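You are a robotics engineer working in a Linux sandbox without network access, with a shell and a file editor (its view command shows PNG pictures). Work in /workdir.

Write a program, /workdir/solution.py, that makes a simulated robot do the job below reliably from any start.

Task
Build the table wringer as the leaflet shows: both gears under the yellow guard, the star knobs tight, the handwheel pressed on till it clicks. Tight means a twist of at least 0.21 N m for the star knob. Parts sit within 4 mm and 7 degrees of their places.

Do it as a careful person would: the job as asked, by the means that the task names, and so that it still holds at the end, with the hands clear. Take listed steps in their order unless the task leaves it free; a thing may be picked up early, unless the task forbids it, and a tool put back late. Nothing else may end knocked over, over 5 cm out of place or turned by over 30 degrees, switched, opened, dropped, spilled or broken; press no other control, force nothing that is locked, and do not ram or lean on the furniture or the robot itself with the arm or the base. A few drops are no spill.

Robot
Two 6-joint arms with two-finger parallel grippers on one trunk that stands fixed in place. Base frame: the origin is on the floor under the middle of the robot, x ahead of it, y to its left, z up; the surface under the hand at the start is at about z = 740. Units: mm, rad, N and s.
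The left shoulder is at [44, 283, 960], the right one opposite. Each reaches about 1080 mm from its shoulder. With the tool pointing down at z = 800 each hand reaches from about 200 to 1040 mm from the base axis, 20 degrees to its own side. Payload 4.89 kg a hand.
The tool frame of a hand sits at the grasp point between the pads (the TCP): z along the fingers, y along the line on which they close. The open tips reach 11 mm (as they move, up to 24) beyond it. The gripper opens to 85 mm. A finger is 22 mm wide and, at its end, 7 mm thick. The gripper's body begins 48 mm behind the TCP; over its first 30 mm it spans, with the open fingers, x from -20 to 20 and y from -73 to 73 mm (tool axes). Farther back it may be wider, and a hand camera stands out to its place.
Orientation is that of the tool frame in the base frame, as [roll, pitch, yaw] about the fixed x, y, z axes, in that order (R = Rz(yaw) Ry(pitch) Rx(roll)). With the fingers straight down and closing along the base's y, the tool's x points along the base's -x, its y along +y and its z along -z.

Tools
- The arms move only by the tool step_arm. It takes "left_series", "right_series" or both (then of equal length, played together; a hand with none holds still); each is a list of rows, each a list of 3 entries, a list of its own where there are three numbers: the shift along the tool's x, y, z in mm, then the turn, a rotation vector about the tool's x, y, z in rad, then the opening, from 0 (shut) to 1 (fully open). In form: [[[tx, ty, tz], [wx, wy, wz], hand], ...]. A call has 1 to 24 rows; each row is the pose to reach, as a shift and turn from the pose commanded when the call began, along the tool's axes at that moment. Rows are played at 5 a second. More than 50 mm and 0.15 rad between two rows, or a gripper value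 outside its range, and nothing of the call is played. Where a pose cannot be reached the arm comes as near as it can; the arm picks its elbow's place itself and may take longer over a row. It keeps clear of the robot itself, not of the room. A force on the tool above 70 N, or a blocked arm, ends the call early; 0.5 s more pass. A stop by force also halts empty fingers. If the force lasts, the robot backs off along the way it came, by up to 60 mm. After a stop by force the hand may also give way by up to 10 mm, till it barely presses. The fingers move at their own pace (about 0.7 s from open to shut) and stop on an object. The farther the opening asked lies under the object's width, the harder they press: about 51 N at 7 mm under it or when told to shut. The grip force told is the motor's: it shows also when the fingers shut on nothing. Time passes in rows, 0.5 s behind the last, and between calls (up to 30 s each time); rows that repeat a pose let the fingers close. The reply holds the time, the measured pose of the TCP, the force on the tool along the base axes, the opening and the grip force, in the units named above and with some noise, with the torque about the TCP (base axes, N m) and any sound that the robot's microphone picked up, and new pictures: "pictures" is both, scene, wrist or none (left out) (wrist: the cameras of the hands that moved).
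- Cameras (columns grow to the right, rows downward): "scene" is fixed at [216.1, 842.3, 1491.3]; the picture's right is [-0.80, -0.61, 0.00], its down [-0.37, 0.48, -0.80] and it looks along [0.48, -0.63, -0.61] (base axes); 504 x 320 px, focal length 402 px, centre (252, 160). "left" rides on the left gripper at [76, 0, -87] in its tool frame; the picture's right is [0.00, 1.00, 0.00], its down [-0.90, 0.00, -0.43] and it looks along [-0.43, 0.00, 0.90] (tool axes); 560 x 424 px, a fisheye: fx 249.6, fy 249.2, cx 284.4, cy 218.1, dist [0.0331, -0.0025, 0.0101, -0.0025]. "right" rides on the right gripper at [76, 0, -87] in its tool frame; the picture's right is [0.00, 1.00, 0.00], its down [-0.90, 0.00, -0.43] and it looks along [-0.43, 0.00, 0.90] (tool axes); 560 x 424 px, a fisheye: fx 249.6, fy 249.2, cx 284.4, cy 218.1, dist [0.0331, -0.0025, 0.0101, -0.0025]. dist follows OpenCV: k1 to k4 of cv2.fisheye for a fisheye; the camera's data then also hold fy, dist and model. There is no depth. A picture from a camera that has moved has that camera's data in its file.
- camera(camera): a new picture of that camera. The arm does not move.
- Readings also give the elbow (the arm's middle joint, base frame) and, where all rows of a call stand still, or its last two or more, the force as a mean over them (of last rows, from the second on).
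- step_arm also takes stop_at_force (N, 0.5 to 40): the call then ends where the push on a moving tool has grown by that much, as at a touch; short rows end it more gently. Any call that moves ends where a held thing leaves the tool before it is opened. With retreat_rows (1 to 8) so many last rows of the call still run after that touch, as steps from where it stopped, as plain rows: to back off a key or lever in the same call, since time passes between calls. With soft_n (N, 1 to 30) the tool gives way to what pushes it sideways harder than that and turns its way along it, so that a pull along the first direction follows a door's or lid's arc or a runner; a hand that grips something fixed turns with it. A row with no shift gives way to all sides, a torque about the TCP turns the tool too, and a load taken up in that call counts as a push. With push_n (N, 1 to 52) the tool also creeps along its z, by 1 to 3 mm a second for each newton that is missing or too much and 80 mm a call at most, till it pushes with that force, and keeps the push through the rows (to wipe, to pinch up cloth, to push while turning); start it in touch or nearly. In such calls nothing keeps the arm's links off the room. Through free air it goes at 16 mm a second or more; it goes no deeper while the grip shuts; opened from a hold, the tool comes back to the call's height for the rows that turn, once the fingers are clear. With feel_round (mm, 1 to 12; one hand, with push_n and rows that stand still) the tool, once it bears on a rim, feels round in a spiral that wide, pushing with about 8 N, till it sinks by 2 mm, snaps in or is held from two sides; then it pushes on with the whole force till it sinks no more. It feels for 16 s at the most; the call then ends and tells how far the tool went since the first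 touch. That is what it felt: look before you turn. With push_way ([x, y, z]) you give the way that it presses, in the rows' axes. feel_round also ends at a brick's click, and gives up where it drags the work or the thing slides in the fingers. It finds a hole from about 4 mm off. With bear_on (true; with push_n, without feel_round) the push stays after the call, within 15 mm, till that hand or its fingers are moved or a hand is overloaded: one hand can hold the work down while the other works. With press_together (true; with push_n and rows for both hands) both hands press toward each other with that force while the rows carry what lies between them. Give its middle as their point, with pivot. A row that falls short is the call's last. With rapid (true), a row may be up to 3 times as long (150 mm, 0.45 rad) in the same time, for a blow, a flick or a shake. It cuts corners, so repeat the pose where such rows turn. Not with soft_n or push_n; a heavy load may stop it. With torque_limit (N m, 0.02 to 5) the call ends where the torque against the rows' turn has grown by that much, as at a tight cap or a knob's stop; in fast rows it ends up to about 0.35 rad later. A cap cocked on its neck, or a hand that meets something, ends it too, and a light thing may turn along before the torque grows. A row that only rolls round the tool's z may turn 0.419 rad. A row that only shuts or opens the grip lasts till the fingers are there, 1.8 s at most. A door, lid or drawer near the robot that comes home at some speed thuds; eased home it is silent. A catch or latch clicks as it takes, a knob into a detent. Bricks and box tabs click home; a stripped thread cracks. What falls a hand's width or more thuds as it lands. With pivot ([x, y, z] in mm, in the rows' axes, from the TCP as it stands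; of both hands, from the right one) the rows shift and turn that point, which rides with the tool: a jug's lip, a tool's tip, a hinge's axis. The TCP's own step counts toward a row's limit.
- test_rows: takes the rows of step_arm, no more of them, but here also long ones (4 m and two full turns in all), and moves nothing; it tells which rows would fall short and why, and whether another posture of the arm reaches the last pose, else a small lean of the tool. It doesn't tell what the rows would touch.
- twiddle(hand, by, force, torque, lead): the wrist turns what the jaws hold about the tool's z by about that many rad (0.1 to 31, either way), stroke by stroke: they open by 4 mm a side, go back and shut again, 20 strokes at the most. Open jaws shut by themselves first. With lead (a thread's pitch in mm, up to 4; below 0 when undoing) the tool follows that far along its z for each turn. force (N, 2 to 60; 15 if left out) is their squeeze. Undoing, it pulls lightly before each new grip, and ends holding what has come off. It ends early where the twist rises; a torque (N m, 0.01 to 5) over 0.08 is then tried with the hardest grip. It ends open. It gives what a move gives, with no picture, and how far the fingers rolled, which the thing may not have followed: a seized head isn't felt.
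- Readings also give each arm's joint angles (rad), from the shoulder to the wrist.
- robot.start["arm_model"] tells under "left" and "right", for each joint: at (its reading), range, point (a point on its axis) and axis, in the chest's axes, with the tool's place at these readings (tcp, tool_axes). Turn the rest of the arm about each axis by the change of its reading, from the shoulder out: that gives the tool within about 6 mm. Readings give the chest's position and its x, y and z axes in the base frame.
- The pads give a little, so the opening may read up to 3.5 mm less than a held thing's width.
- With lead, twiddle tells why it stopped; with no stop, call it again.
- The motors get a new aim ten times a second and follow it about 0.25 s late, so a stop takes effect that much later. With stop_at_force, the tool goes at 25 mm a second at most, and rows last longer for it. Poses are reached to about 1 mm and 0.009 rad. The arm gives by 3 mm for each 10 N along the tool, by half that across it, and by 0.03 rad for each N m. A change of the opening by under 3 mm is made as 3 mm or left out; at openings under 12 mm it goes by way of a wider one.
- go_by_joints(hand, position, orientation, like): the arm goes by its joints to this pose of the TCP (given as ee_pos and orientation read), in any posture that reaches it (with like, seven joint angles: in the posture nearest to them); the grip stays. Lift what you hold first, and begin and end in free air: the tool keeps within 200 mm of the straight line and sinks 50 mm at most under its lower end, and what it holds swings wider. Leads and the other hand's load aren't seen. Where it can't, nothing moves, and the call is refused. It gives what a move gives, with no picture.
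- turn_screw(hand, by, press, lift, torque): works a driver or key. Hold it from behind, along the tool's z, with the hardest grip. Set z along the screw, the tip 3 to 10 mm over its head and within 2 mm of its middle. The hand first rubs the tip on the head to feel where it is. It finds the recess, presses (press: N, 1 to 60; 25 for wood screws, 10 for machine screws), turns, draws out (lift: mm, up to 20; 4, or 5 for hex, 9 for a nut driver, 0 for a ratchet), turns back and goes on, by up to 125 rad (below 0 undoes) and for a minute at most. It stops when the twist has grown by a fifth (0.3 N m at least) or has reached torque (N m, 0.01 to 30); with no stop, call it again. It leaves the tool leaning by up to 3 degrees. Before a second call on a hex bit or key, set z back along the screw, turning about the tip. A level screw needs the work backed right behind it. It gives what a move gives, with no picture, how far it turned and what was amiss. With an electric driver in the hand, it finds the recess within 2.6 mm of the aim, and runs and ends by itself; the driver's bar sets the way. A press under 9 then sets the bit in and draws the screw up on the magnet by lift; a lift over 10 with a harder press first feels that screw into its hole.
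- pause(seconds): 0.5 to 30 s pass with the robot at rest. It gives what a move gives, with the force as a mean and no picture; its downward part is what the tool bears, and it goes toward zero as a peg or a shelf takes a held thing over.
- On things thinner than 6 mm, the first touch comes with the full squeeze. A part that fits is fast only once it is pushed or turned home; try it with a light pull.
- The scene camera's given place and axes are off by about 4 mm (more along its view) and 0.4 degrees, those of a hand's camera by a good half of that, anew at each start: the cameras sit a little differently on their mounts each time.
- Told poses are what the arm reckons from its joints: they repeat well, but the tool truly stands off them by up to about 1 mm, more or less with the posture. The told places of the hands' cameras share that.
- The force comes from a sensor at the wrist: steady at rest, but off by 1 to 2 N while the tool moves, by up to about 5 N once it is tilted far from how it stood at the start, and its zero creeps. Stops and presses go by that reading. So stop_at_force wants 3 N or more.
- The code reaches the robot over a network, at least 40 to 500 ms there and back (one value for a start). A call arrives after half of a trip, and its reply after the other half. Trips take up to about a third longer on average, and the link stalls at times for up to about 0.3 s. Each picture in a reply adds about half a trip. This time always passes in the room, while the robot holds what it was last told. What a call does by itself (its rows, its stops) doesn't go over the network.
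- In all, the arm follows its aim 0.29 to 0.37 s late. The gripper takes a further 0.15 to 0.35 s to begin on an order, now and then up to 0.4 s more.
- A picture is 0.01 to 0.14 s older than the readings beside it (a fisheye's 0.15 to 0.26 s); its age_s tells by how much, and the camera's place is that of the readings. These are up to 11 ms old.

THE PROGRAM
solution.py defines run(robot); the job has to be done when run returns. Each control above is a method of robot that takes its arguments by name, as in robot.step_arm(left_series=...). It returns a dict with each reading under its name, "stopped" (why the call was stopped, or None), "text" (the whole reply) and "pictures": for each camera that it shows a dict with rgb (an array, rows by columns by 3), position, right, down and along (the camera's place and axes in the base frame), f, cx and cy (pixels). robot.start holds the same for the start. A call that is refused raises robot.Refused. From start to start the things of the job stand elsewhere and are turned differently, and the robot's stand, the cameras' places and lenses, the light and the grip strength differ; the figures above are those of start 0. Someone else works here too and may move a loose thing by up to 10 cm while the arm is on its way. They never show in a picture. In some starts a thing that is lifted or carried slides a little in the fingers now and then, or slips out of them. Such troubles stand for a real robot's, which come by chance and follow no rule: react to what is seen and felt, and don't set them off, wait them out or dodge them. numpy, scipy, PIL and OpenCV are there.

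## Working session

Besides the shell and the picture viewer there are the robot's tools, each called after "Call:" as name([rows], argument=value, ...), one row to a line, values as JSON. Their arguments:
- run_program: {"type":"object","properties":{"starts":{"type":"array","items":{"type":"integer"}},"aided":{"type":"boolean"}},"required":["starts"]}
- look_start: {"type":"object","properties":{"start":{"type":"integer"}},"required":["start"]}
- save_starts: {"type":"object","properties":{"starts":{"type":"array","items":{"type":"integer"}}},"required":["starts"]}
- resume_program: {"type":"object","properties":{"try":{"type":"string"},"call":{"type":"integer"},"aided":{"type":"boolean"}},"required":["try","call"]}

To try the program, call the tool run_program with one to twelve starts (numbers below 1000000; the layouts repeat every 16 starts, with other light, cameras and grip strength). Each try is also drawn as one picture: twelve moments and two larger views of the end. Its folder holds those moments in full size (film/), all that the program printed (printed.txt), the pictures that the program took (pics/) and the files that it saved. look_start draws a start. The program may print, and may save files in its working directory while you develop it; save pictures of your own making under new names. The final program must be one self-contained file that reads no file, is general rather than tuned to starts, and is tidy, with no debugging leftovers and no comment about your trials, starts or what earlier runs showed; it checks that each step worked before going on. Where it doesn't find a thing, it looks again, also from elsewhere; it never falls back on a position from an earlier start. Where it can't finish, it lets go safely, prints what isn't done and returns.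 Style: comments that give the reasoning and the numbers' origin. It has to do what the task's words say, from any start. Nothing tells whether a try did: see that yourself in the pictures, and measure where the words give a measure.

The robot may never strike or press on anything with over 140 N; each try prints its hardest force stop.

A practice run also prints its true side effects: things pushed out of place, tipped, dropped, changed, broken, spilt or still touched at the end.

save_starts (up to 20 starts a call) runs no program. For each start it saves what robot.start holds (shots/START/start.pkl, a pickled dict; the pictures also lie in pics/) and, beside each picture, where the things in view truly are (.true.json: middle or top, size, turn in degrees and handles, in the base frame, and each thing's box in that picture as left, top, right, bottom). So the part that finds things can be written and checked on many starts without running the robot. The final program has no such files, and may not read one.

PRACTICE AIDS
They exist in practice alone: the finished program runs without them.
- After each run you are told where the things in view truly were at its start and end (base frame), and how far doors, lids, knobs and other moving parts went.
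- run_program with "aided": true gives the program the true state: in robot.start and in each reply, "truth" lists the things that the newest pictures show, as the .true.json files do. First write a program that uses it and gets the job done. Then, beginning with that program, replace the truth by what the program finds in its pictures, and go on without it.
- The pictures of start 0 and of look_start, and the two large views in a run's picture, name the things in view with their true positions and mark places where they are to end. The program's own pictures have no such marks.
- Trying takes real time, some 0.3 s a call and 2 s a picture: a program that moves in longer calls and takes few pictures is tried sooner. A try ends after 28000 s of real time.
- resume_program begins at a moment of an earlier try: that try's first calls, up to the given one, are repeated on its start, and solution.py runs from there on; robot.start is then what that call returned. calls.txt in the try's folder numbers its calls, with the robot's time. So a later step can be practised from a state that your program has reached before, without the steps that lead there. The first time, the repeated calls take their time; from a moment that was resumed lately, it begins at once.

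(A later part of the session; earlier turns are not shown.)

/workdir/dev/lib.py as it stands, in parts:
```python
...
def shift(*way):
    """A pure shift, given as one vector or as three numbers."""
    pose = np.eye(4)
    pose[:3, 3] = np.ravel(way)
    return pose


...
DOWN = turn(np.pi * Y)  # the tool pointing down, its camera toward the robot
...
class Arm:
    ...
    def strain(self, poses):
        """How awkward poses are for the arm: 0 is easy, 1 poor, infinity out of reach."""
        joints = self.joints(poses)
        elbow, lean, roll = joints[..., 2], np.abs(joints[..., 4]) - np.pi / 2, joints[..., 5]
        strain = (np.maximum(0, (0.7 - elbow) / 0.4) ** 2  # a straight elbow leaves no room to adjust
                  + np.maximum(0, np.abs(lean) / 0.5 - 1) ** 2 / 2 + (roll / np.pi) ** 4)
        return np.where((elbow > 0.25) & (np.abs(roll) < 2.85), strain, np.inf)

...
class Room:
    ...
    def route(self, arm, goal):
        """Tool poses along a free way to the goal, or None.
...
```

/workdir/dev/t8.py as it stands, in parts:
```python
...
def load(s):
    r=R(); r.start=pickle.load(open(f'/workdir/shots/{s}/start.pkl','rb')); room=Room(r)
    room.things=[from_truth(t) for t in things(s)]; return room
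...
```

```bash
cd /workdir/dev; python - <<'E'
from t8 import *
for s in (0,9,11,10):
    room=load(s); room.things=[]
    for arm in room.arms:
        for x,y in((830,480),(790,170),(560,380)):
            T=shift(x,-arm.sense*y,1030)@DOWN; r=room.route(arm,T); print(s,arm.side,arm.strain(T).round(2),None if r is None else len(r),end=' | '); arm.aim=arm.pose=T
    print()
E
```

```text
0 left 0.0 10 | 0 left 0.0 9 | 0 left 0.0 8 | 0 right 0.0 8 | 0 right 0.0 9 | 0 right 0.0 8 | 
9 left 0.0 12 | 9 left 0.0 9 | 9 left 0.0 8 | 9 right 0.0 10 | 9 right 0.0 9 | 9 right 0.0 8 | 
11 left 0.0 9 | 11 left 0.0 9 | 11 left 0.0 8 | 11 right 0.0 11 | 11 right 0.0 9 | 11 right 0.0 8 | 
10 left 0.0 8 | 10 left 0.0 9 | 10 left 0.0 8 | 10 right 0.0 6 | 10 right 0.0 9 | 10 right 0.0 8 | 
```

Call:
run_program(starts=[16,17,18,19,20,21,22,23], aided=true)

```text
start 16: the program ran to its end; ended at 65 s after 35 calls; force stops 0; side effects: none; picture: runs/023_start16/film.png
truly, at the start (base frame, mm): wringer frame middle [876.0, 39.0, 827.0], turned -100.0 degrees; drip pan middle [845.0, 375.0, 748.0], turned 0.0 degrees; bronze bearing block middle [936.0, 238.0, 750.0], turned -153.0 degrees; black pressure block middle [608.0, -162.0, 754.0], turned -177.0 degrees; red spring middle [883.0, 270.0, 750.0], turned 54.0 degrees; bronze bearing block middle [650.0, 353.0, 750.0], turned -89.0 degrees; black pressure block middle [654.0, -281.0, 754.0], turned -84.0 degrees; red spring middle [682.0, 399.0, 750.0], turned 148.0 degrees; cream roller middle [701.0, 6.0, 766.0], turned 1.0 degrees; blue roller middle [637.0, 19.0, 766.0], turned 1.0 degrees; feed board middle [885.0, -272.0, 756.0], turned 13.0 degrees; feed board middle [906.0, -360.0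, 756.0], turned 13.0 degrees; yellow gear guard middle [1034.0, 342.0, 784.0], turned -46.0 degrees; top bar middle [814.0, 554.0, 746.0], turned 109.0 degrees; star knob middle [648.0, 205.0, 749.0], turned -12.0 degrees; star knob middle [814.0, 261.0, 749.0], turned 115.0 degrees
truly, at the end (base frame, mm): wringer frame middle [876.0, 39.0, 827.0], turned -100.0 degrees; drip pan middle [845.0, 375.0, 748.0], turned 0.0 degrees; bronze bearing block middle [936.0, 238.0, 750.0], turned -153.0 degrees; black pressure block middle [608.0, -162.0, 754.0], turned -177.0 degrees; red spring middle [883.0, 270.0, 750.0], turned 54.0 degrees; bronze bearing block middle [650.0, 353.0, 750.0], turned -89.0 degrees; black pressure block middle [654.0, -281.0, 754.0], turned -84.0 degrees; red spring middle [682.0, 399.0, 750.0], turned 148.0 degrees; cream roller middle [701.0, 6.0, 766.0], turned 1.0 degrees; blue roller middle [637.0, 19.0, 766.0], turned 1.0 degrees; feed board middle [885.0, -272.0, 756.0], turned 13.0 degrees; feed board middle [906.0, -360.0, 756.0], turned 13.0 degrees; yellow gear guard middle [1034.0, 342.0, 784.0], turned -46.0 degrees; top bar middle [814.0, 554.0, 746.0], turned 109.0 degrees; star knob middle [648.0, 205.0, 749.0], turned -12.0 degrees; star knob middle [814.0, 261.0, 749.0], turned 115.0 degrees
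left 6 frame [873.7, 25.4, 740.5, -0.1, 0.1, -99.8] 0.6864472207475683 mount [ 0.31 -2.04  2.67 -0.59 -0.33  0.13]
right 5 frame [873.2, 23.7, 740.2, -0.3, 0.1, -100.0] 0.6058360076446037 mount [ 1.01 -0.49 -1.4  -0.65 -0.77  0.9 ]

start 17: the program ran to its end; ended at 73 s after 35 calls; force stops 0; side effects: none; picture: runs/023_start17/film.png
truly, at the start (base frame, mm): wringer frame middle [947.0, 87.0, 827.0], turned -84.0 degrees; drip pan middle [911.0, 349.0, 748.0], turned -2.0 degrees; bronze bearing block middle [858.0, 614.0, 750.0], turned 127.0 degrees; black pressure block middle [738.0, -425.0, 754.0], turned -90.0 degrees; red spring middle [884.0, 274.0, 750.0], turned 158.0 degrees; bronze bearing block middle [682.0, 223.0, 750.0], turned -94.0 degrees; black pressure block middle [870.0, -148.0, 754.0], turned -165.0 degrees; red spring middle [801.0, 285.0, 750.0], turned -180.0 degrees; cream roller middle [796.0, 14.0, 766.0], turned 5.0 degrees; blue roller middle [731.0, 23.0, 766.0], turned 5.0 degrees; feed board middle [1024.0, -293.0, 756.0], turned -35.0 degrees; feed board middle [972.0, -367.0, 756.0], turned -35.0 degrees; yellow gear guard middle [782.0, 209.0, 784.0], turned 115.0 degrees; top bar middle [956.0, 475.0, 746.0], turned 6.0 degrees; star knob middle [737.0, 307.0, 749.0], turned 77.0 degrees; star knob middle [778.0, 480.0, 749.0], turned -175.0 degrees
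truly, at the end (base frame, mm): wringer frame middle [947.0, 87.0, 827.0], turned -84.0 degrees; drip pan middle [911.0, 349.0, 748.0], turned -2.0 degrees; bronze bearing block middle [858.0, 614.0, 750.0], turned 127.0 degrees; black pressure block middle [738.0, -425.0, 754.0], turned -90.0 degrees; red spring middle [884.0, 274.0, 750.0], turned 158.0 degrees; bronze bearing block middle [682.0, 223.0, 750.0], turned -94.0 degrees; black pressure block middle [870.0, -148.0, 754.0], turned -165.0 degrees; red spring middle [801.0, 285.0, 750.0], turned -180.0 degrees; cream roller middle [796.0, 14.0, 766.0], turned 5.0 degrees; blue roller middle [731.0, 23.0, 766.0], turned 5.0 degrees; feed board middle [1024.0, -293.0, 756.0], turned -35.0 degrees; feed board middle [972.0, -367.0, 756.0], turned -35.0 degrees; yellow gear guard middle [782.0, 209.0, 784.0], turned 115.0 degrees; top bar middle [956.0, 475.0, 746.0], turned 6.0 degrees; star knob middle [737.0, 307.0, 749.0], turned 77.0 degrees; star knob middle [778.0, 480.0, 749.0], turned -175.0 degrees
left 6 frame [948.4, 70.6, 739.8, -0.2, 0.1, -83.9] 0.6955014362003258 mount [-0.5  -2.62  1.68 -0.19 -0.02 -0.08]
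right 5 frame [948.8, 70.4, 739.4, -0.4, -0.2, -84.0] 0.689400042087914 mount [-1.24 -0.99 -2.65 -0.14 -0.47  0.08]

start 18: the program ran to its end; ended at 60 s after 35 calls; force stops 0; side effects: none; picture: runs/023_start18/film.png
truly, at the start (base frame, mm): wringer frame middle [860.0, -75.0, 827.0], turned 85.0 degrees; drip pan middle [969.0, 273.0, 748.0], turned 159.0 degrees; bronze bearing block middle [775.0, 238.0, 750.0], turned 34.0 degrees; black pressure block middle [810.0, -477.0, 754.0], turned -162.0 degrees; red spring middle [648.0, 188.0, 750.0], turned -172.0 degrees; bronze bearing block middle [1042.0, 161.0, 750.0], turned -121.0 degrees; black pressure block middle [749.0, -344.0, 754.0], turned -146.0 degrees; red spring middle [725.0, 234.0, 750.0], turned -38.0 degrees; cream roller middle [717.0, -6.0, 766.0], turned 5.0 degrees; blue roller middle [652.0, 1.0, 766.0], turned 5.0 degrees; feed board middle [896.0, -314.0, 756.0], turned -3.0 degrees; feed board middle [892.0, -404.0, 756.0], turned -3.0 degrees; yellow gear guard middle [712.0, 309.0, 784.0], turned 24.0 degrees; top bar middle [935.0, 474.0, 746.0], turned 0.0 degrees; star knob middle [800.0, 310.0, 749.0], turned 77.0 degrees; star knob middle [655.0, 384.0, 749.0], turned -43.0 degrees
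truly, at the end (base frame, mm): wringer frame middle [860.0, -75.0, 827.0], turned 85.0 degrees; drip pan middle [969.0, 273.0, 748.0], turned 159.0 degrees; bronze bearing block middle [775.0, 238.0, 750.0], turned 34.0 degrees; black pressure block middle [810.0, -477.0, 754.0], turned -162.0 degrees; red spring middle [648.0, 188.0, 750.0], turned -172.0 degrees; bronze bearing block middle [1042.0, 161.0, 750.0], turned -121.0 degrees; black pressure block middle [749.0, -344.0, 754.0], turned -146.0 degrees; red spring middle [725.0, 234.0, 750.0], turned -38.0 degrees; cream roller middle [717.0, -6.0, 766.0], turned 5.0 degrees; blue roller middle [652.0, 1.0, 766.0], turned 5.0 degrees; feed board middle [896.0, -314.0, 756.0], turned -3.0 degrees; feed board middle [892.0, -404.0, 756.0], turned -3.0 degrees; yellow gear guard middle [712.0, 309.0, 784.0], turned 24.0 degrees; top bar middle [935.0, 474.0, 746.0], turned 0.0 degrees; star knob middle [800.0, 310.0, 749.0], turned 77.0 degrees; star knob middle [655.0, 384.0, 749.0], turned -43.0 degrees
left 5 frame [863.0, -60.1, 742.4, -0.2, 0.3, 84.9] 0.7508468668748627 mount [-1.41  2.03 -3.41  0.27  0.44 -0.15]
right 6 frame [860.7, -60.1, 742.4, 0.0, 0.3, 85.0] 0.6124635137707773 mount [ 2.85  0.79  0.55 -0.38 -0.08  0.44]

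start 19: the program ran to its end; ended at 75 s after 37 calls; force stops 0; side effects: none; picture: runs/023_start19/film.png
truly, at the start (base frame, mm): wringer frame middle [923.0, 6.0, 827.0], turned -107.0 degrees; drip pan middle [1007.0, 275.0, 748.0], turned 177.0 degrees; bronze bearing block middle [654.0, 156.0, 750.0], turned 164.0 degrees; black pressure block middle [958.0, -236.0, 754.0], turned -141.0 degrees; red spring middle [709.0, 497.0, 750.0], turned 7.0 degrees; bronze bearing block middle [653.0, 348.0, 750.0], turned -42.0 degrees; black pressure block middle [635.0, -380.0, 754.0], turned 153.0 degrees; red spring middle [716.0, 262.0, 750.0], turned -119.0 degrees; cream roller middle [726.0, -39.0, 766.0], turned -1.0 degrees; blue roller middle [662.0, -24.0, 766.0], turned -1.0 degrees; feed board middle [773.0, -365.0, 756.0], turned 27.0 degrees; feed board middle [813.0, -445.0, 756.0], turned 27.0 degrees; yellow gear guard middle [860.0, 215.0, 784.0], turned -137.0 degrees; top bar middle [908.0, 398.0, 746.0], turned 2.0 degrees; star knob middle [725.0, 435.0, 749.0], turned -20.0 degrees; star knob middle [855.0, 543.0, 749.0], turned 5.0 degrees
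truly, at the end (base frame, mm): wringer frame middle [923.0, 6.0, 827.0], turned -107.0 degrees; drip pan middle [1007.0, 275.0, 748.0], turned 177.0 degrees; bronze bearing block middle [654.0, 156.0, 750.0], turned 164.0 degrees; black pressure block middle [958.0, -236.0, 754.0], turned -141.0 degrees; red spring middle [709.0, 497.0, 750.0], turned 7.0 degrees; bronze bearing block middle [653.0, 348.0, 750.0], turned -42.0 degrees; black pressure block middle [635.0, -380.0, 754.0], turned 153.0 degrees; red spring middle [716.0, 262.0, 750.0], turned -119.0 degrees; cream roller middle [726.0, -39.0, 766.0], turned -1.0 degrees; blue roller middle [662.0, -24.0, 766.0], turned -1.0 degrees; feed board middle [773.0, -365.0, 756.0], turned 27.0 degrees; feed board middle [813.0, -445.0, 756.0], turned 27.0 degrees; yellow gear guard middle [860.0, 215.0, 784.0], turned -137.0 degrees; top bar middle [908.0, 398.0, 746.0], turned 2.0 degrees; star knob middle [725.0, 435.0, 749.0], turned -20.0 degrees; star knob middle [855.0, 543.0, 749.0], turned 5.0 degrees
left 6 frame [917.3, -8.4, 738.0, -0.0, 0.2, -107.3] 0.6661597481907456 mount [-0.17  1.19 -2.39 -0.8   0.86 -0.55]
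right 6 frame [918.3, -8.3, 739.7, -0.0, 0.2, -107.2] 0.5884599507965471 mount [-1.3  -0.22  2.44 -0.03 -0.41 -0.61]

start 20: the program ran to its end; ended at 72 s after 35 calls; force stops 0; side effects: none; picture: runs/023_start20/film.png
truly, at the start (base frame, mm): wringer frame middle [895.0, 31.0, 827.0], turned -99.0 degrees; drip pan middle [961.0, 342.0, 748.0], turned 177.0 degrees; bronze bearing block middle [735.0, 399.0, 750.0], turned 171.0 degrees; black pressure block middle [630.0, -407.0, 754.0], turned -43.0 degrees; red spring middle [733.0, 256.0, 750.0], turned 53.0 degrees; bronze bearing block middle [814.0, 340.0, 750.0], turned -141.0 degrees; black pressure block middle [701.0, -410.0, 754.0], turned 72.0 degrees; red spring middle [649.0, 347.0, 750.0], turned -118.0 degrees; cream roller middle [729.0, 39.0, 766.0], turned 10.0 degrees; blue roller middle [663.0, 42.0, 766.0], turned 10.0 degrees; feed board middle [896.0, -251.0, 756.0], turned 20.0 degrees; feed board middle [927.0, -335.0, 756.0], turned 20.0 degrees; yellow gear guard middle [809.0, 265.0, 784.0], turned 151.0 degrees; top bar middle [781.0, 526.0, 746.0], turned 26.0 degrees; star knob middle [669.0, 260.0, 749.0], turned -27.0 degrees; star knob middle [1014.0, 415.0, 749.0], turned -14.0 degrees
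truly, at the end (base frame, mm): wringer frame middle [895.0, 31.0, 827.0], turned -99.0 degrees; drip pan middle [961.0, 342.0, 748.0], turned 177.0 degrees; bronze bearing block middle [735.0, 399.0, 750.0], turned 171.0 degrees; black pressure block middle [630.0, -407.0, 754.0], turned -43.0 degrees; red spring middle [733.0, 256.0, 750.0], turned 53.0 degrees; bronze bearing block middle [814.0, 340.0, 750.0], turned -141.0 degrees; black pressure block middle [701.0, -410.0, 754.0], turned 72.0 degrees; red spring middle [649.0, 347.0, 750.0], turned -118.0 degrees; cream roller middle [729.0, 39.0, 766.0], turned 10.0 degrees; blue roller middle [663.0, 42.0, 766.0], turned 10.0 degrees; feed board middle [896.0, -251.0, 756.0], turned 20.0 degrees; feed board middle [927.0, -335.0, 756.0], turned 20.0 degrees; yellow gear guard middle [809.0, 265.0, 784.0], turned 151.0 degrees; top bar middle [781.0, 526.0, 746.0], turned 26.0 degrees; star knob middle [669.0, 260.0, 749.0], turned -27.0 degrees; star knob middle [1014.0, 415.0, 749.0], turned -14.0 degrees
left 6 frame [892.6, 16.4, 740.1, 0.0, 0.0, -99.2] 0.7650193587451741 mount [-0.56 -0.1  -3.63 -0.09 -0.46  0.77]
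right 5 frame [892.4, 15.9, 739.8, -0.2, -0.1, -99.2] 0.6382634303226039 mount [ 0.32 -1.72 -0.92 -0.62  0.38 -0.05]

start 21: the program ran to its end; ended at 60 s after 35 calls; force stops 0; side effects: none; picture: runs/023_start21/film.png
truly, at the start (base frame, mm): wringer frame middle [989.0, -66.0, 827.0], turned -99.0 degrees; drip pan middle [969.0, 232.0, 748.0], turned 18.0 degrees; bronze bearing block middle [850.0, -30.0, 750.0], turned 38.0 degrees; black pressure block middle [846.0, -152.0, 754.0], turned 94.0 degrees; red spring middle [862.0, 120.0, 750.0], turned -12.0 degrees; bronze bearing block middle [725.0, 402.0, 750.0], turned 169.0 degrees; black pressure block middle [733.0, -419.0, 754.0], turned 34.0 degrees; red spring middle [957.0, 124.0, 750.0], turned -35.0 degrees; cream roller middle [765.0, -4.0, 766.0], turned -11.0 degrees; blue roller middle [704.0, 21.0, 766.0], turned -11.0 degrees; feed board middle [957.0, -347.0, 756.0], turned -9.0 degrees; feed board middle [943.0, -436.0, 756.0], turned -9.0 degrees; yellow gear guard middle [804.0, 453.0, 784.0], turned 109.0 degrees; top bar middle [915.0, 360.0, 746.0], turned -4.0 degrees; star knob middle [693.0, 214.0, 749.0], turned 23.0 degrees; star knob middle [668.0, 408.0, 749.0], turned -34.0 degrees
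truly, at the end (base frame, mm): wringer frame middle [989.0, -66.0, 827.0], turned -99.0 degrees; drip pan middle [969.0, 232.0, 748.0], turned 18.0 degrees; bronze bearing block middle [850.0, -30.0, 750.0], turned 38.0 degrees; black pressure block middle [846.0, -152.0, 754.0], turned 94.0 degrees; red spring middle [862.0, 120.0, 750.0], turned -12.0 degrees; bronze bearing block middle [725.0, 402.0, 750.0], turned 169.0 degrees; black pressure block middle [733.0, -419.0, 754.0], turned 34.0 degrees; red spring middle [957.0, 124.0, 750.0], turned -35.0 degrees; cream roller middle [765.0, -4.0, 766.0], turned -11.0 degrees; blue roller middle [704.0, 21.0, 766.0], turned -11.0 degrees; feed board middle [957.0, -347.0, 756.0], turned -9.0 degrees; feed board middle [943.0, -436.0, 756.0], turned -9.0 degrees; yellow gear guard middle [804.0, 453.0, 784.0], turned 109.0 degrees; top bar middle [915.0, 360.0, 746.0], turned -4.0 degrees; star knob middle [693.0, 214.0, 749.0], turned 23.0 degrees; star knob middle [668.0, 408.0, 749.0], turned -34.0 degrees
left 5 frame [986.4, -80.2, 740.1, -0.0, 0.3, -99.2] 0.6792862818607439 mount [-2.08 -0.9  -3.43  0.01 -0.01  0.35]
right 6 frame [986.9, -80.4, 739.7, -0.0, 0.5, -99.2] 0.5182496945708303 mount [-0.49  1.37  4.01  0.66  0.31  0.3 ]

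start 22: the program ran to its end; ended at 78 s after 37 calls; force stops 0; side effects: none; picture: runs/023_start22/film.png
truly, at the start (base frame, mm): wringer frame middle [928.0, 6.0, 827.0], turned -77.0 degrees; drip pan middle [817.0, 352.0, 748.0], turned -6.0 degrees; bronze bearing block middle [774.0, 523.0, 750.0], turned 114.0 degrees; black pressure block middle [651.0, -454.0, 754.0], turned -123.0 degrees; red spring middle [655.0, 257.0, 750.0], turned 24.0 degrees; bronze bearing block middle [703.0, 251.0, 750.0], turned -155.0 degrees; black pressure block middle [728.0, -377.0, 754.0], turned 114.0 degrees; red spring middle [1022.0, 196.0, 750.0], turned -163.0 degrees; cream roller middle [731.0, 26.0, 766.0], turned 11.0 degrees; blue roller middle [666.0, 27.0, 766.0], turned 11.0 degrees; feed board middle [922.0, -310.0, 756.0], turned -9.0 degrees; feed board middle [908.0, -399.0, 756.0], turned -9.0 degrees; yellow gear guard middle [943.0, 267.0, 784.0], turned -28.0 degrees; top bar middle [749.0, 441.0, 746.0], turned 2.0 degrees; star knob middle [871.0, 589.0, 749.0], turned 140.0 degrees; star knob middle [684.0, 522.0, 749.0], turned 58.0 degrees
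truly, at the end (base frame, mm): wringer frame middle [928.0, 6.0, 827.0], turned -77.0 degrees; drip pan middle [817.0, 352.0, 748.0], turned -6.0 degrees; bronze bearing block middle [774.0, 523.0, 750.0], turned 114.0 degrees; black pressure block middle [651.0, -454.0, 754.0], turned -123.0 degrees; red spring middle [655.0, 257.0, 750.0], turned 24.0 degrees; bronze bearing block middle [703.0, 251.0, 750.0], turned -155.0 degrees; black pressure block middle [728.0, -377.0, 754.0], turned 114.0 degrees; red spring middle [1022.0, 196.0, 750.0], turned -163.0 degrees; cream roller middle [731.0, 26.0, 766.0], turned 11.0 degrees; blue roller middle [666.0, 27.0, 766.0], turned 11.0 degrees; feed board middle [922.0, -310.0, 756.0], turned -9.0 degrees; feed board middle [908.0, -399.0, 756.0], turned -9.0 degrees; yellow gear guard middle [943.0, 267.0, 784.0], turned -28.0 degrees; top bar middle [749.0, 441.0, 746.0], turned 2.0 degrees; star knob middle [871.0, 589.0, 749.0], turned 140.0 degrees; star knob middle [684.0, 522.0, 749.0], turned 58.0 degrees
left 6 frame [930.0, -8.5, 738.9, -0.3, 0.3, -76.7] 0.690928665949268 mount [-3.69 -0.32  0.48 -1.08  0.52  0.25]
right 6 frame [931.3, -9.8, 738.7, -0.2, 0.2, -76.9] 0.6484143280522011 mount [ 0.24 -0.74  4.57 -0.93  0.41  0.01]

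start 23: the program ran to its end; ended at 67 s after 35 calls; force stops 0; side effects: none; picture: runs/023_start23/film.png
truly, at the start (base frame, mm): wringer frame middle [867.0, -55.0, 827.0], turned 87.0 degrees; drip pan middle [876.0, 312.0, 748.0], turned 5.0 degrees; bronze bearing block middle [636.0, 258.0, 750.0], turned -104.0 degrees; black pressure block middle [744.0, -562.0, 754.0], turned 48.0 degrees; red spring middle [673.0, 176.0, 750.0], turned 24.0 degrees; bronze bearing block middle [923.0, 514.0, 750.0], turned 169.0 degrees; black pressure block middle [619.0, -312.0, 754.0], turned 172.0 degrees; red spring middle [649.0, 433.0, 750.0], turned -147.0 degrees; cream roller middle [734.0, -8.0, 766.0], turned -2.0 degrees; blue roller middle [670.0, 8.0, 766.0], turned -2.0 degrees; feed board middle [905.0, -348.0, 756.0], turned -3.0 degrees; feed board middle [901.0, -438.0, 756.0], turned -3.0 degrees; yellow gear guard middle [989.0, 229.0, 784.0], turned -128.0 degrees; top bar middle [851.0, 409.0, 746.0], turned -2.0 degrees; star knob middle [759.0, 543.0, 749.0], turned -58.0 degrees; star knob middle [809.0, 237.0, 749.0], turned -84.0 degrees
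truly, at the end (base frame, mm): wringer frame middle [867.0, -55.0, 827.0], turned 87.0 degrees; drip pan middle [876.0, 312.0, 748.0], turned 5.0 degrees; bronze bearing block middle [636.0, 258.0, 750.0], turned -104.0 degrees; black pressure block middle [744.0, -562.0, 754.0], turned 48.0 degrees; red spring middle [673.0, 176.0, 750.0], turned 24.0 degrees; bronze bearing block middle [923.0, 514.0, 750.0], turned 169.0 degrees; black pressure block middle [619.0, -312.0, 754.0], turned 172.0 degrees; red spring middle [649.0, 433.0, 750.0], turned -147.0 degrees; cream roller middle [734.0, -8.0, 766.0], turned -2.0 degrees; blue roller middle [670.0, 8.0, 766.0], turned -2.0 degrees; feed board middle [905.0, -348.0, 756.0], turned -3.0 degrees; feed board middle [901.0, -438.0, 756.0], turned -3.0 degrees; yellow gear guard middle [989.0, 229.0, 784.0], turned -128.0 degrees; top bar middle [851.0, 409.0, 746.0], turned -2.0 degrees; star knob middle [759.0, 543.0, 749.0], turned -58.0 degrees; star knob middle [809.0, 237.0, 749.0], turned -84.0 degrees
left 5 frame [867.8, -42.0, 740.3, -0.1, -0.0, 86.7] 0.7670115092893612 mount [-4.45 -0.32 -3.41 -0.17  0.15 -0.45]
right 6 frame [868.3, -40.8, 739.8, -0.1, 0.1, 86.8] 0.6380593497244362 mount [ 0.04  1.03 -2.25  0.12 -0.38 -0.22]
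```

```bash
ls /workdir/runs
```

```text
002_start5
003_start0
004_start13
005_start13
006_start13
007_start13
008_start13
009_start13
010_start13
011_start13
012_start13
013_start13
014_start13
015_start13
016_start13
017_start13
018_start13
019_start13
020_start13
021_start13
022_start13
023_start16
023_start17
023_start18
023_start19
023_start20
023_start21
023_start22
023_start23
```

```bash
cd /workdir; ls; ls dev dev/src runs; cat dev/build.sh; wc -l dev/src/*.py
```

```text
__pycache__
dev
pics
runs
shots
solution.py
start0
view
dev:
build.sh
dbg.py
e1.py
e10.py
e2.py
e3.py
e4.py
e5.py
e6.py
e7.py
e8.py
e9.py
eng.py
fr.pkl
geo.py
lay.py
lib.py
mock.py
models.py
pf.py
sheet.py
show.py
show2.py
src
t1.py
t10.py
t11.py
t12.py
t2.py
t3.py
t4.py
t5.py
t6.py
t7.py
t8.py
t9.py
trace.txt
views.txt
views_survey13.txt
vw.py
xlib.py

dev/src:
10_base.py
20_shapes.py
30_hand.py
40_view.py
50_arm.py
60_parts.py
70_room.py

runs:
002_start5
003_start0
004_start13
005_start13
006_start13
007_start13
008_start13
009_start13
010_start13
011_start13
012_start13
013_start13
014_start13
015_start13
016_start13
017_start13
018_start13
019_start13
020_start13
021_start13
022_start13
023_start16
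023_start17
023_start18
023_start19
023_start20
023_start21
023_start22
023_start23
#!/bin/bash
# usage: build.sh [extra files...]  -> /workdir/solution.py and dev/lib.py
cd /workdir/dev; cat src/*.py > lib.py; cat src/*.py "$@" > ../solution.py; python -m py_compile ../solution.py && wc -l ../solution.py
   84 dev/src/10_base.py
  197 dev/src/20_shapes.py
   43 dev/src/30_hand.py
  151 dev/src/40_view.py
  157 dev/src/50_arm.py
  104 dev/src/60_parts.py
  146 dev/src/70_room.py
  882 total
```

```bash
cd /workdir/dev/src; cat 10_base.py 20_shapes.py 30_hand.py
```

```text
"""Builds the table wringer in the order of its leaflet.

Every part has a small solid model.  The hand cameras find a part by its colour
and then fit the model's edges to the picture; the same models keep the arms
clear of things when grips and paths are chosen.  Lengths are mm, angles rad,
poses 4 x 4 matrices in the base frame.
"""
import collections
import functools
import itertools

import cv2
import numpy as np
from scipy.spatial.transform import Rotation

TABLE = 740.0  # height of the table top, from the robot's description
X, Y, Z = np.eye(3)
DEG = np.pi / 180


class Trouble(Exception):
    """A step did not work; it may be tried again."""


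# ---------------------------------------------------------------- poses

def shift(*way):
    """A pure shift, given as one vector or as three numbers."""
    pose = np.eye(4)
    pose[:3, 3] = np.ravel(way)
    return pose


def turn(vector):
    """A pure turn, given as a rotation vector."""
    pose = np.eye(4)
    pose[:3, :3] = cv2.Rodrigues(np.array(vector, float))[0]
    return pose


def inv(pose):
    return np.linalg.inv(pose)


def carry(pose, points):
    """Points given in the frame of a pose, in the frame round it."""
    return points @ pose[:3, :3].T + pose[:3, 3]


def twist(pose):
    """A pose as six numbers: its shift and its rotation vector."""
    return np.r_[pose[:3, 3], Rotation.from_matrix(pose[:3, :3]).as_rotvec()]


def untwist(six):
    return shift(six[:3]) @ turn(six[3:])


def about(point, pose):
    """The motion `pose`, with its turn taken about a point."""
    return shift(point) @ pose @ shift(-np.asarray(point))


def on_table(x, y, yaw, height=0.0):
    return shift(x, y, TABLE + height) @ turn(yaw * Z)


def yaw_of(pose):
    return np.arctan2(pose[1, 0], pose[0, 0])


def norm(vectors):
    return np.linalg.norm(vectors, axis=-1)


def between(start, end, step=20.0, angle=0.1):
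    """Poses along the straight way from one pose to another, the first left out."""
    way = twist(inv(start) @ end)
    count = int(max(1, np.ceil(norm(way[:3]) / step), np.ceil(norm(way[3:]) / angle)))
    return np.array([start @ untwist(way * (i + 1) / count) for i in range(count)])


DOWN = turn(np.pi * Y)  # the tool pointing down, its camera toward the robot


# ---------------------------------------------------------------- solid models

class Prism:
    """An outline drawn out along an axis.

    A solid one must be convex; it hides what lies behind it and is an obstacle.
    The others only add lines to look for: all edges ("lines") or those of one
    end ("low", "high"), as for the mouth of a hole.
    """

    def __init__(self, outline, low, high, axis="z", role="solid"):
        outline = np.array(outline, float)
        after = np.roll(outline, -1, 0)
        if np.sum(outline[:, 0] * after[:, 1] - outline[:, 1] * after[:, 0]) < 0:
            outline = outline[::-1]
        n = len(outline)
        corners = np.vstack([np.c_[outline, np.full(n, end)] for end in (low, high)])
        sides = np.roll(outline, -1, 0) - outline
        normals = np.c_[sides[:, 1], -sides[:, 0], np.zeros(n)] / norm(sides)[:, None]
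        self.offsets = np.r_[np.sum(normals * corners[:n], 1), -low, high]
        order = [0, 1, 2] if axis == "z" else [2, 0, 1]
        self.corners = corners[:, order]
        self.normals = np.vstack([normals, -Z, Z])[:, order]
        self.role = role
        self.edges = []  # two corners and the two faces that meet there
        for i in range(n):
            j = (i + 1) % n
            if role == "low":
                self.edges.append((i, j, n, n))
            elif role == "high":
                self.edges.append((n + i, n + j, n + 1, n + 1))
            else:
                self.edges += [(i, j, i, n), (n + i, n + j, i, n + 1), (j, n + j, i, j)]


def box(xs, ys, zs):
    return Prism([(xs[0], ys[0]), (xs[1], ys[0]), (xs[1], ys[1]), (xs[0], ys[1])], *zs)


def span(half, middle=0.0):
    return middle - half, middle + half


def rod(radius, ends, at=(0, 0), axis="z", role="solid"):
    n = 16 if radius < 7 else 32
    angles = np.arange(n) * 2 * np.pi / n
    return Prism(np.c_[np.cos(angles), np.sin(angles)] * radius + at, *ends, axis, role)


class Shape:
    """A set of prisms, with points along the edges that a camera can see."""

    def __init__(self, prisms, step=2.0):
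        self.solids = [p for p in prisms if p.role == "solid"]
        self.boxes = np.array([(p.corners.min(0), p.corners.max(0)) for p in self.solids])
        self.low, self.high = self.boxes[:, 0].min(0), self.boxes[:, 1].max(0)
        self.middle, self.size = (self.low + self.high) / 2, self.high - self.low
        rows = []
        for prism in prisms:
            for i, j, a, b in prism.edges:
                way = prism.corners[j] - prism.corners[i]
                count = max(1, round(norm(way) / step))
                rows += [(prism.corners[i] + way * (k + 0.5) / count, way / norm(way),
                          prism.normals[a], prism.normals[b],
                          [prism.role != "solid"] * 3) for k in range(count)]
        points, along, first, second, drawn = np.array(rows, float).transpose(1, 0, 2)
        crease = (np.sum(first * second, 1) < 0.85) | np.all(first == second, 1)
        # Where prisms join, an edge lies buried (solid all round it) or in a flat face (half).
        across = np.cross(along, first)
        solid = sum(self.holds(points + 0.3 * (np.cos(a) * first + np.sin(a) * across)).astype(int)
                    for a in (np.arange(8) + 0.5) * np.pi / 4)
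        real = (drawn[:, 0] > 0) | ((solid < 8) & ~(crease & (solid == 4)))
        self.points, self.along, self.first, self.second, self.crease = (
            a[real] for a in (points, along, first, second, crease))

    def holds(self, points):
        return np.any([np.all(points @ p.normals.T < p.offsets, 1) for p in self.solids], 0)

    def hides(self, points, eye):
        """Which of the sight lines from the eye to the points pass through a solid."""
        hidden = np.zeros(len(points), bool)
        for prism in self.solids:
            inner = prism.offsets - 0.15  # so that a solid does not hide its own surface
            a, b = points @ prism.normals.T - inner, prism.normals @ eye - inner
            cut = a / np.where(a == b, 1e-9, a - b)
            enters = np.where((a > 0) & (b <= 0), cut, 0).max(1)
            leaves = np.where((a <= 0) & (b > 0), cut, 1).min(1)
            hidden |= ~np.any((a > 0) & (b > 0), 1) & (enters < leaves)
        return hidden

    def outline(self, eye):
        """Indices of the edge points seen from the eye: creases and the rims of round faces."""
        sight = eye - self.points
        a, b = np.sum(sight * self.first, 1) > 0, np.sum(sight * self.second, 1) > 0
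        seen = np.flatnonzero(np.where(self.crease, a | b, a != b))
        return seen[~self.hides(self.points[seen], eye)]

    def balls(self):
        """Balls (x, y, z, radius) that together cover the shape's bounding box."""
        counts = np.ceil(self.size / 20).astype(int)
        cell = self.size / counts
        middles = self.low + (np.array(list(np.ndindex(*counts))) + 0.5) * cell
        return np.c_[middles, np.full(len(middles), norm(cell) / 2)]


# The sizes below were measured on the parts by fitting such models to close pictures.
# The frame's origin is on the table midway between the posts; +x is the handwheel's end.
BOTH = (-1, 1)
POST_X, STUD_Y, POST_TOP, STUD_TOP = 115.0, 21.4, 150.0, 175.0
LEG_X, LEG_Y, LEG_TOP = 80.0, 63.0, 72.0
BASE_TOP, SILL = 13.0, 36.0


def frame_shape():
    prisms = [box((-164.5, 134.5), span(79.3), (0, BASE_TOP)),
              box((-157.5, -154.1), span(31.3), (BASE_TOP, 45.4))]  # the pocket's end wall
    for s in BOTH:
        x = s * POST_X
        prisms += [box(span(6.8, x), span(13.2), (BASE_TOP, SILL)),
                   box((-154.1, -122.3), span(1.7, s * 29.6), (BASE_TOP, 45.4))]
        for t in BOTH:
            threaded = s != t
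            prisms += [box(span(6.8, x), span(7.8, t * 21), (BASE_TOP, POST_TOP - 0.5)),
                       rod(3, (POST_TOP - 0.5, STUD_TOP if threaded else 165.5), (x, t * STUD_Y)),
                       Prism([(t * 28.8, BASE_TOP), (t * 54.7, BASE_TOP), (t * 28.8, 59)],
                             *span(3.9, x), "x"),  # gusset
                       rod(6.4, (BASE_TOP, LEG_TOP), (s * LEG_X, t * LEG_Y)),
                       rod(2.45, (LEG_TOP, 83.3), (s * LEG_X, t * LEG_Y))]
    return Shape(prisms)


def bronze_shape():
    prisms = [box(span(8), span(12.3), (0, 12)), box(span(7), span(12.3), (12, 16))]
    for s in BOTH:
        prisms += [box(span(2, s * 10), span(17.7), (0, 12)),
                   Prism([(s * 12.3, 16), (s * 6, 16), (s * 12.3, 20)], *span(7), "x")]
    return Shape(prisms, 1.0)


def black_shape():
    prisms = [box(span(8), span(12.4), (6, 19)), rod(3.9, (19, 28.5))]
    for s in BOTH:
        prisms += [box(span(2, s * 10), span(17.7), (8, 19)),
                   Prism([(s * 12.4, 6), (s * 6, 6), (s * 12.4, 0)], *span(7), "x")]
    return Shape(prisms, 1.0)


def spring_shape():
    return Shape([rod(8.5, (0, 19.5)), rod(4.5, (0, 19.5), role="high")], 1.0)


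def knob_shape():
    """Six lobes over a boss."""
    angles = np.arange(48) * np.pi / 24
    radii = 15.3 + 1.6 * np.cos(6 * angles)
    core = rod(13.5, (6.5, 18.6))
    core.edges = []
    return Shape([Prism(np.c_[np.cos(angles), np.sin(angles)] * radii[:, None], 6.5, 18.7, role="lines"),
                  core, rod(7.5, (0, 6.5)), rod(3.2, (0, 18.7), role="high")], 1.0)


def roller_shape(shaft):
    """Along x, about its axis: body, collars, journals, neck, gear, and the wheel's shaft."""
    steps = [(18, span(100)), (14.3, span(107.3)), (12.4, span(122)), (4.5, (-133.5, -122)),
             (17.4, (-145, -133.5))] + [(7.5, (122, 133)), (4.3, (133, 150))] * shaft
    return Shape([rod(radius, ends, axis="x") for radius, ends in steps])


def guard_shape():
    """Open below and toward +x."""
    return Shape([box((-12, -10), span(26), (0, 87)), box(span(12), span(26), (87, 89))]
                 + [box((-10, 12), span(1, s * 25), (0, 87)) for s in BOTH])


def pan_shape():
    return Shape([box(span(95), span(28), (0, 1.5))]
                 + [box(span(95), span(0.75, s * 27.25), (1.5, 16)) for s in BOTH]
                 + [box(span(0.75, s * 94.25), span(26.5), (1.5, 16)) for s in BOTH])


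def plate_shape(length, width, height, holes):
    return Shape([box(span(length / 2), span(width / 2), (0, height))]
                 + [rod(3.5, (0, height), at, role=end) for at in holes for end in ("low", "high")])


def wheel_shape():
    """About its axis x; the hub stands out toward -x.  The handle may be anywhere round it."""
    disc = rod(44, span(6.6), axis="x")
    disc.edges = []
    return Shape([rod(44.4, span(6.7), axis="x", role="lines"), disc,
                  rod(35, span(6.7), axis="x", role="low"),
                  rod(35, span(6.7), axis="x", role="high"),
                  rod(12.5, (-14.9, 6.4), axis="x"),
                  rod(5.8, (-14.9, 6.4), axis="x", role="low")])


# ---------------------------------------------------------------- the hand's own shape

FULL_OPENING = 85.0
CAMERA_AT = np.array([76.0, 0.0, -87.0])  # in the tool frame, from the robot's description


def tip_reach(opening):
    """How far the tips stand beyond the TCP: the pads swing on 57 mm links (11 to 24 mm)."""
    return np.sqrt(57.15 ** 2 - (opening / 2 - 5.1) ** 2) - 32.4


def finger_links(opening):
    """The links of the +y finger: both ends (y, z), half thickness and half width along x.

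    Measured in pictures that one hand took of the other.
    """
    y, z = opening / 2, tip_reach(opening)
    openings = [0, 24, 60, 85]
    outer = (np.interp(opening, openings, [55, 60, 63, 65]),
             np.interp(opening, openings, [-63, -71, -80, -87]))
    return [((y + 6.3, z - 6.3), (y + 6.3, z - 38), 6.3, 11),
            ((y + 7.5, z - 45), (13, -78), 7, 19.5),
            ((y + 7.5, z - 45), (y + 25, z - 50), 7, 14),
            ((y + 25, z - 50), outer, 7.5, 14),
            (outer, (33, -85), 8, 8)]


@functools.lru_cache(None)
def hand_balls(opening):
    """Balls (x, y, z, radius) in the tool frame that cover fingers, body and camera."""
    balls = []
    for a, b, radius, width in finger_links(opening):
        count = int(norm(np.subtract(a, b)) / 13) + 2
        for (y, z), s, t in itertools.product(np.linspace(a, b, count), BOTH, BOTH):
            balls.append((s * (width - radius), t * y, z, radius))
    for s, t in itertools.product(BOTH, BOTH):
        balls += [(s * 9, t * 11, -59, 11), (s * 7, t * 28, -84, 14),  # palm
                  (s * 16, t * 16, -116, 17), (-45, s * 6, -101 + t * 9, 13)]  # body, clamp
    balls += [(80, s * 6, -101, 20) for s in BOTH] + [(52, 0, -118, 13)]  # camera on its arm
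    balls += [(0, 0, z, 41) for z in range(-140, -280, -27)]
    return np.unique(np.array(balls, float), axis=0)
```

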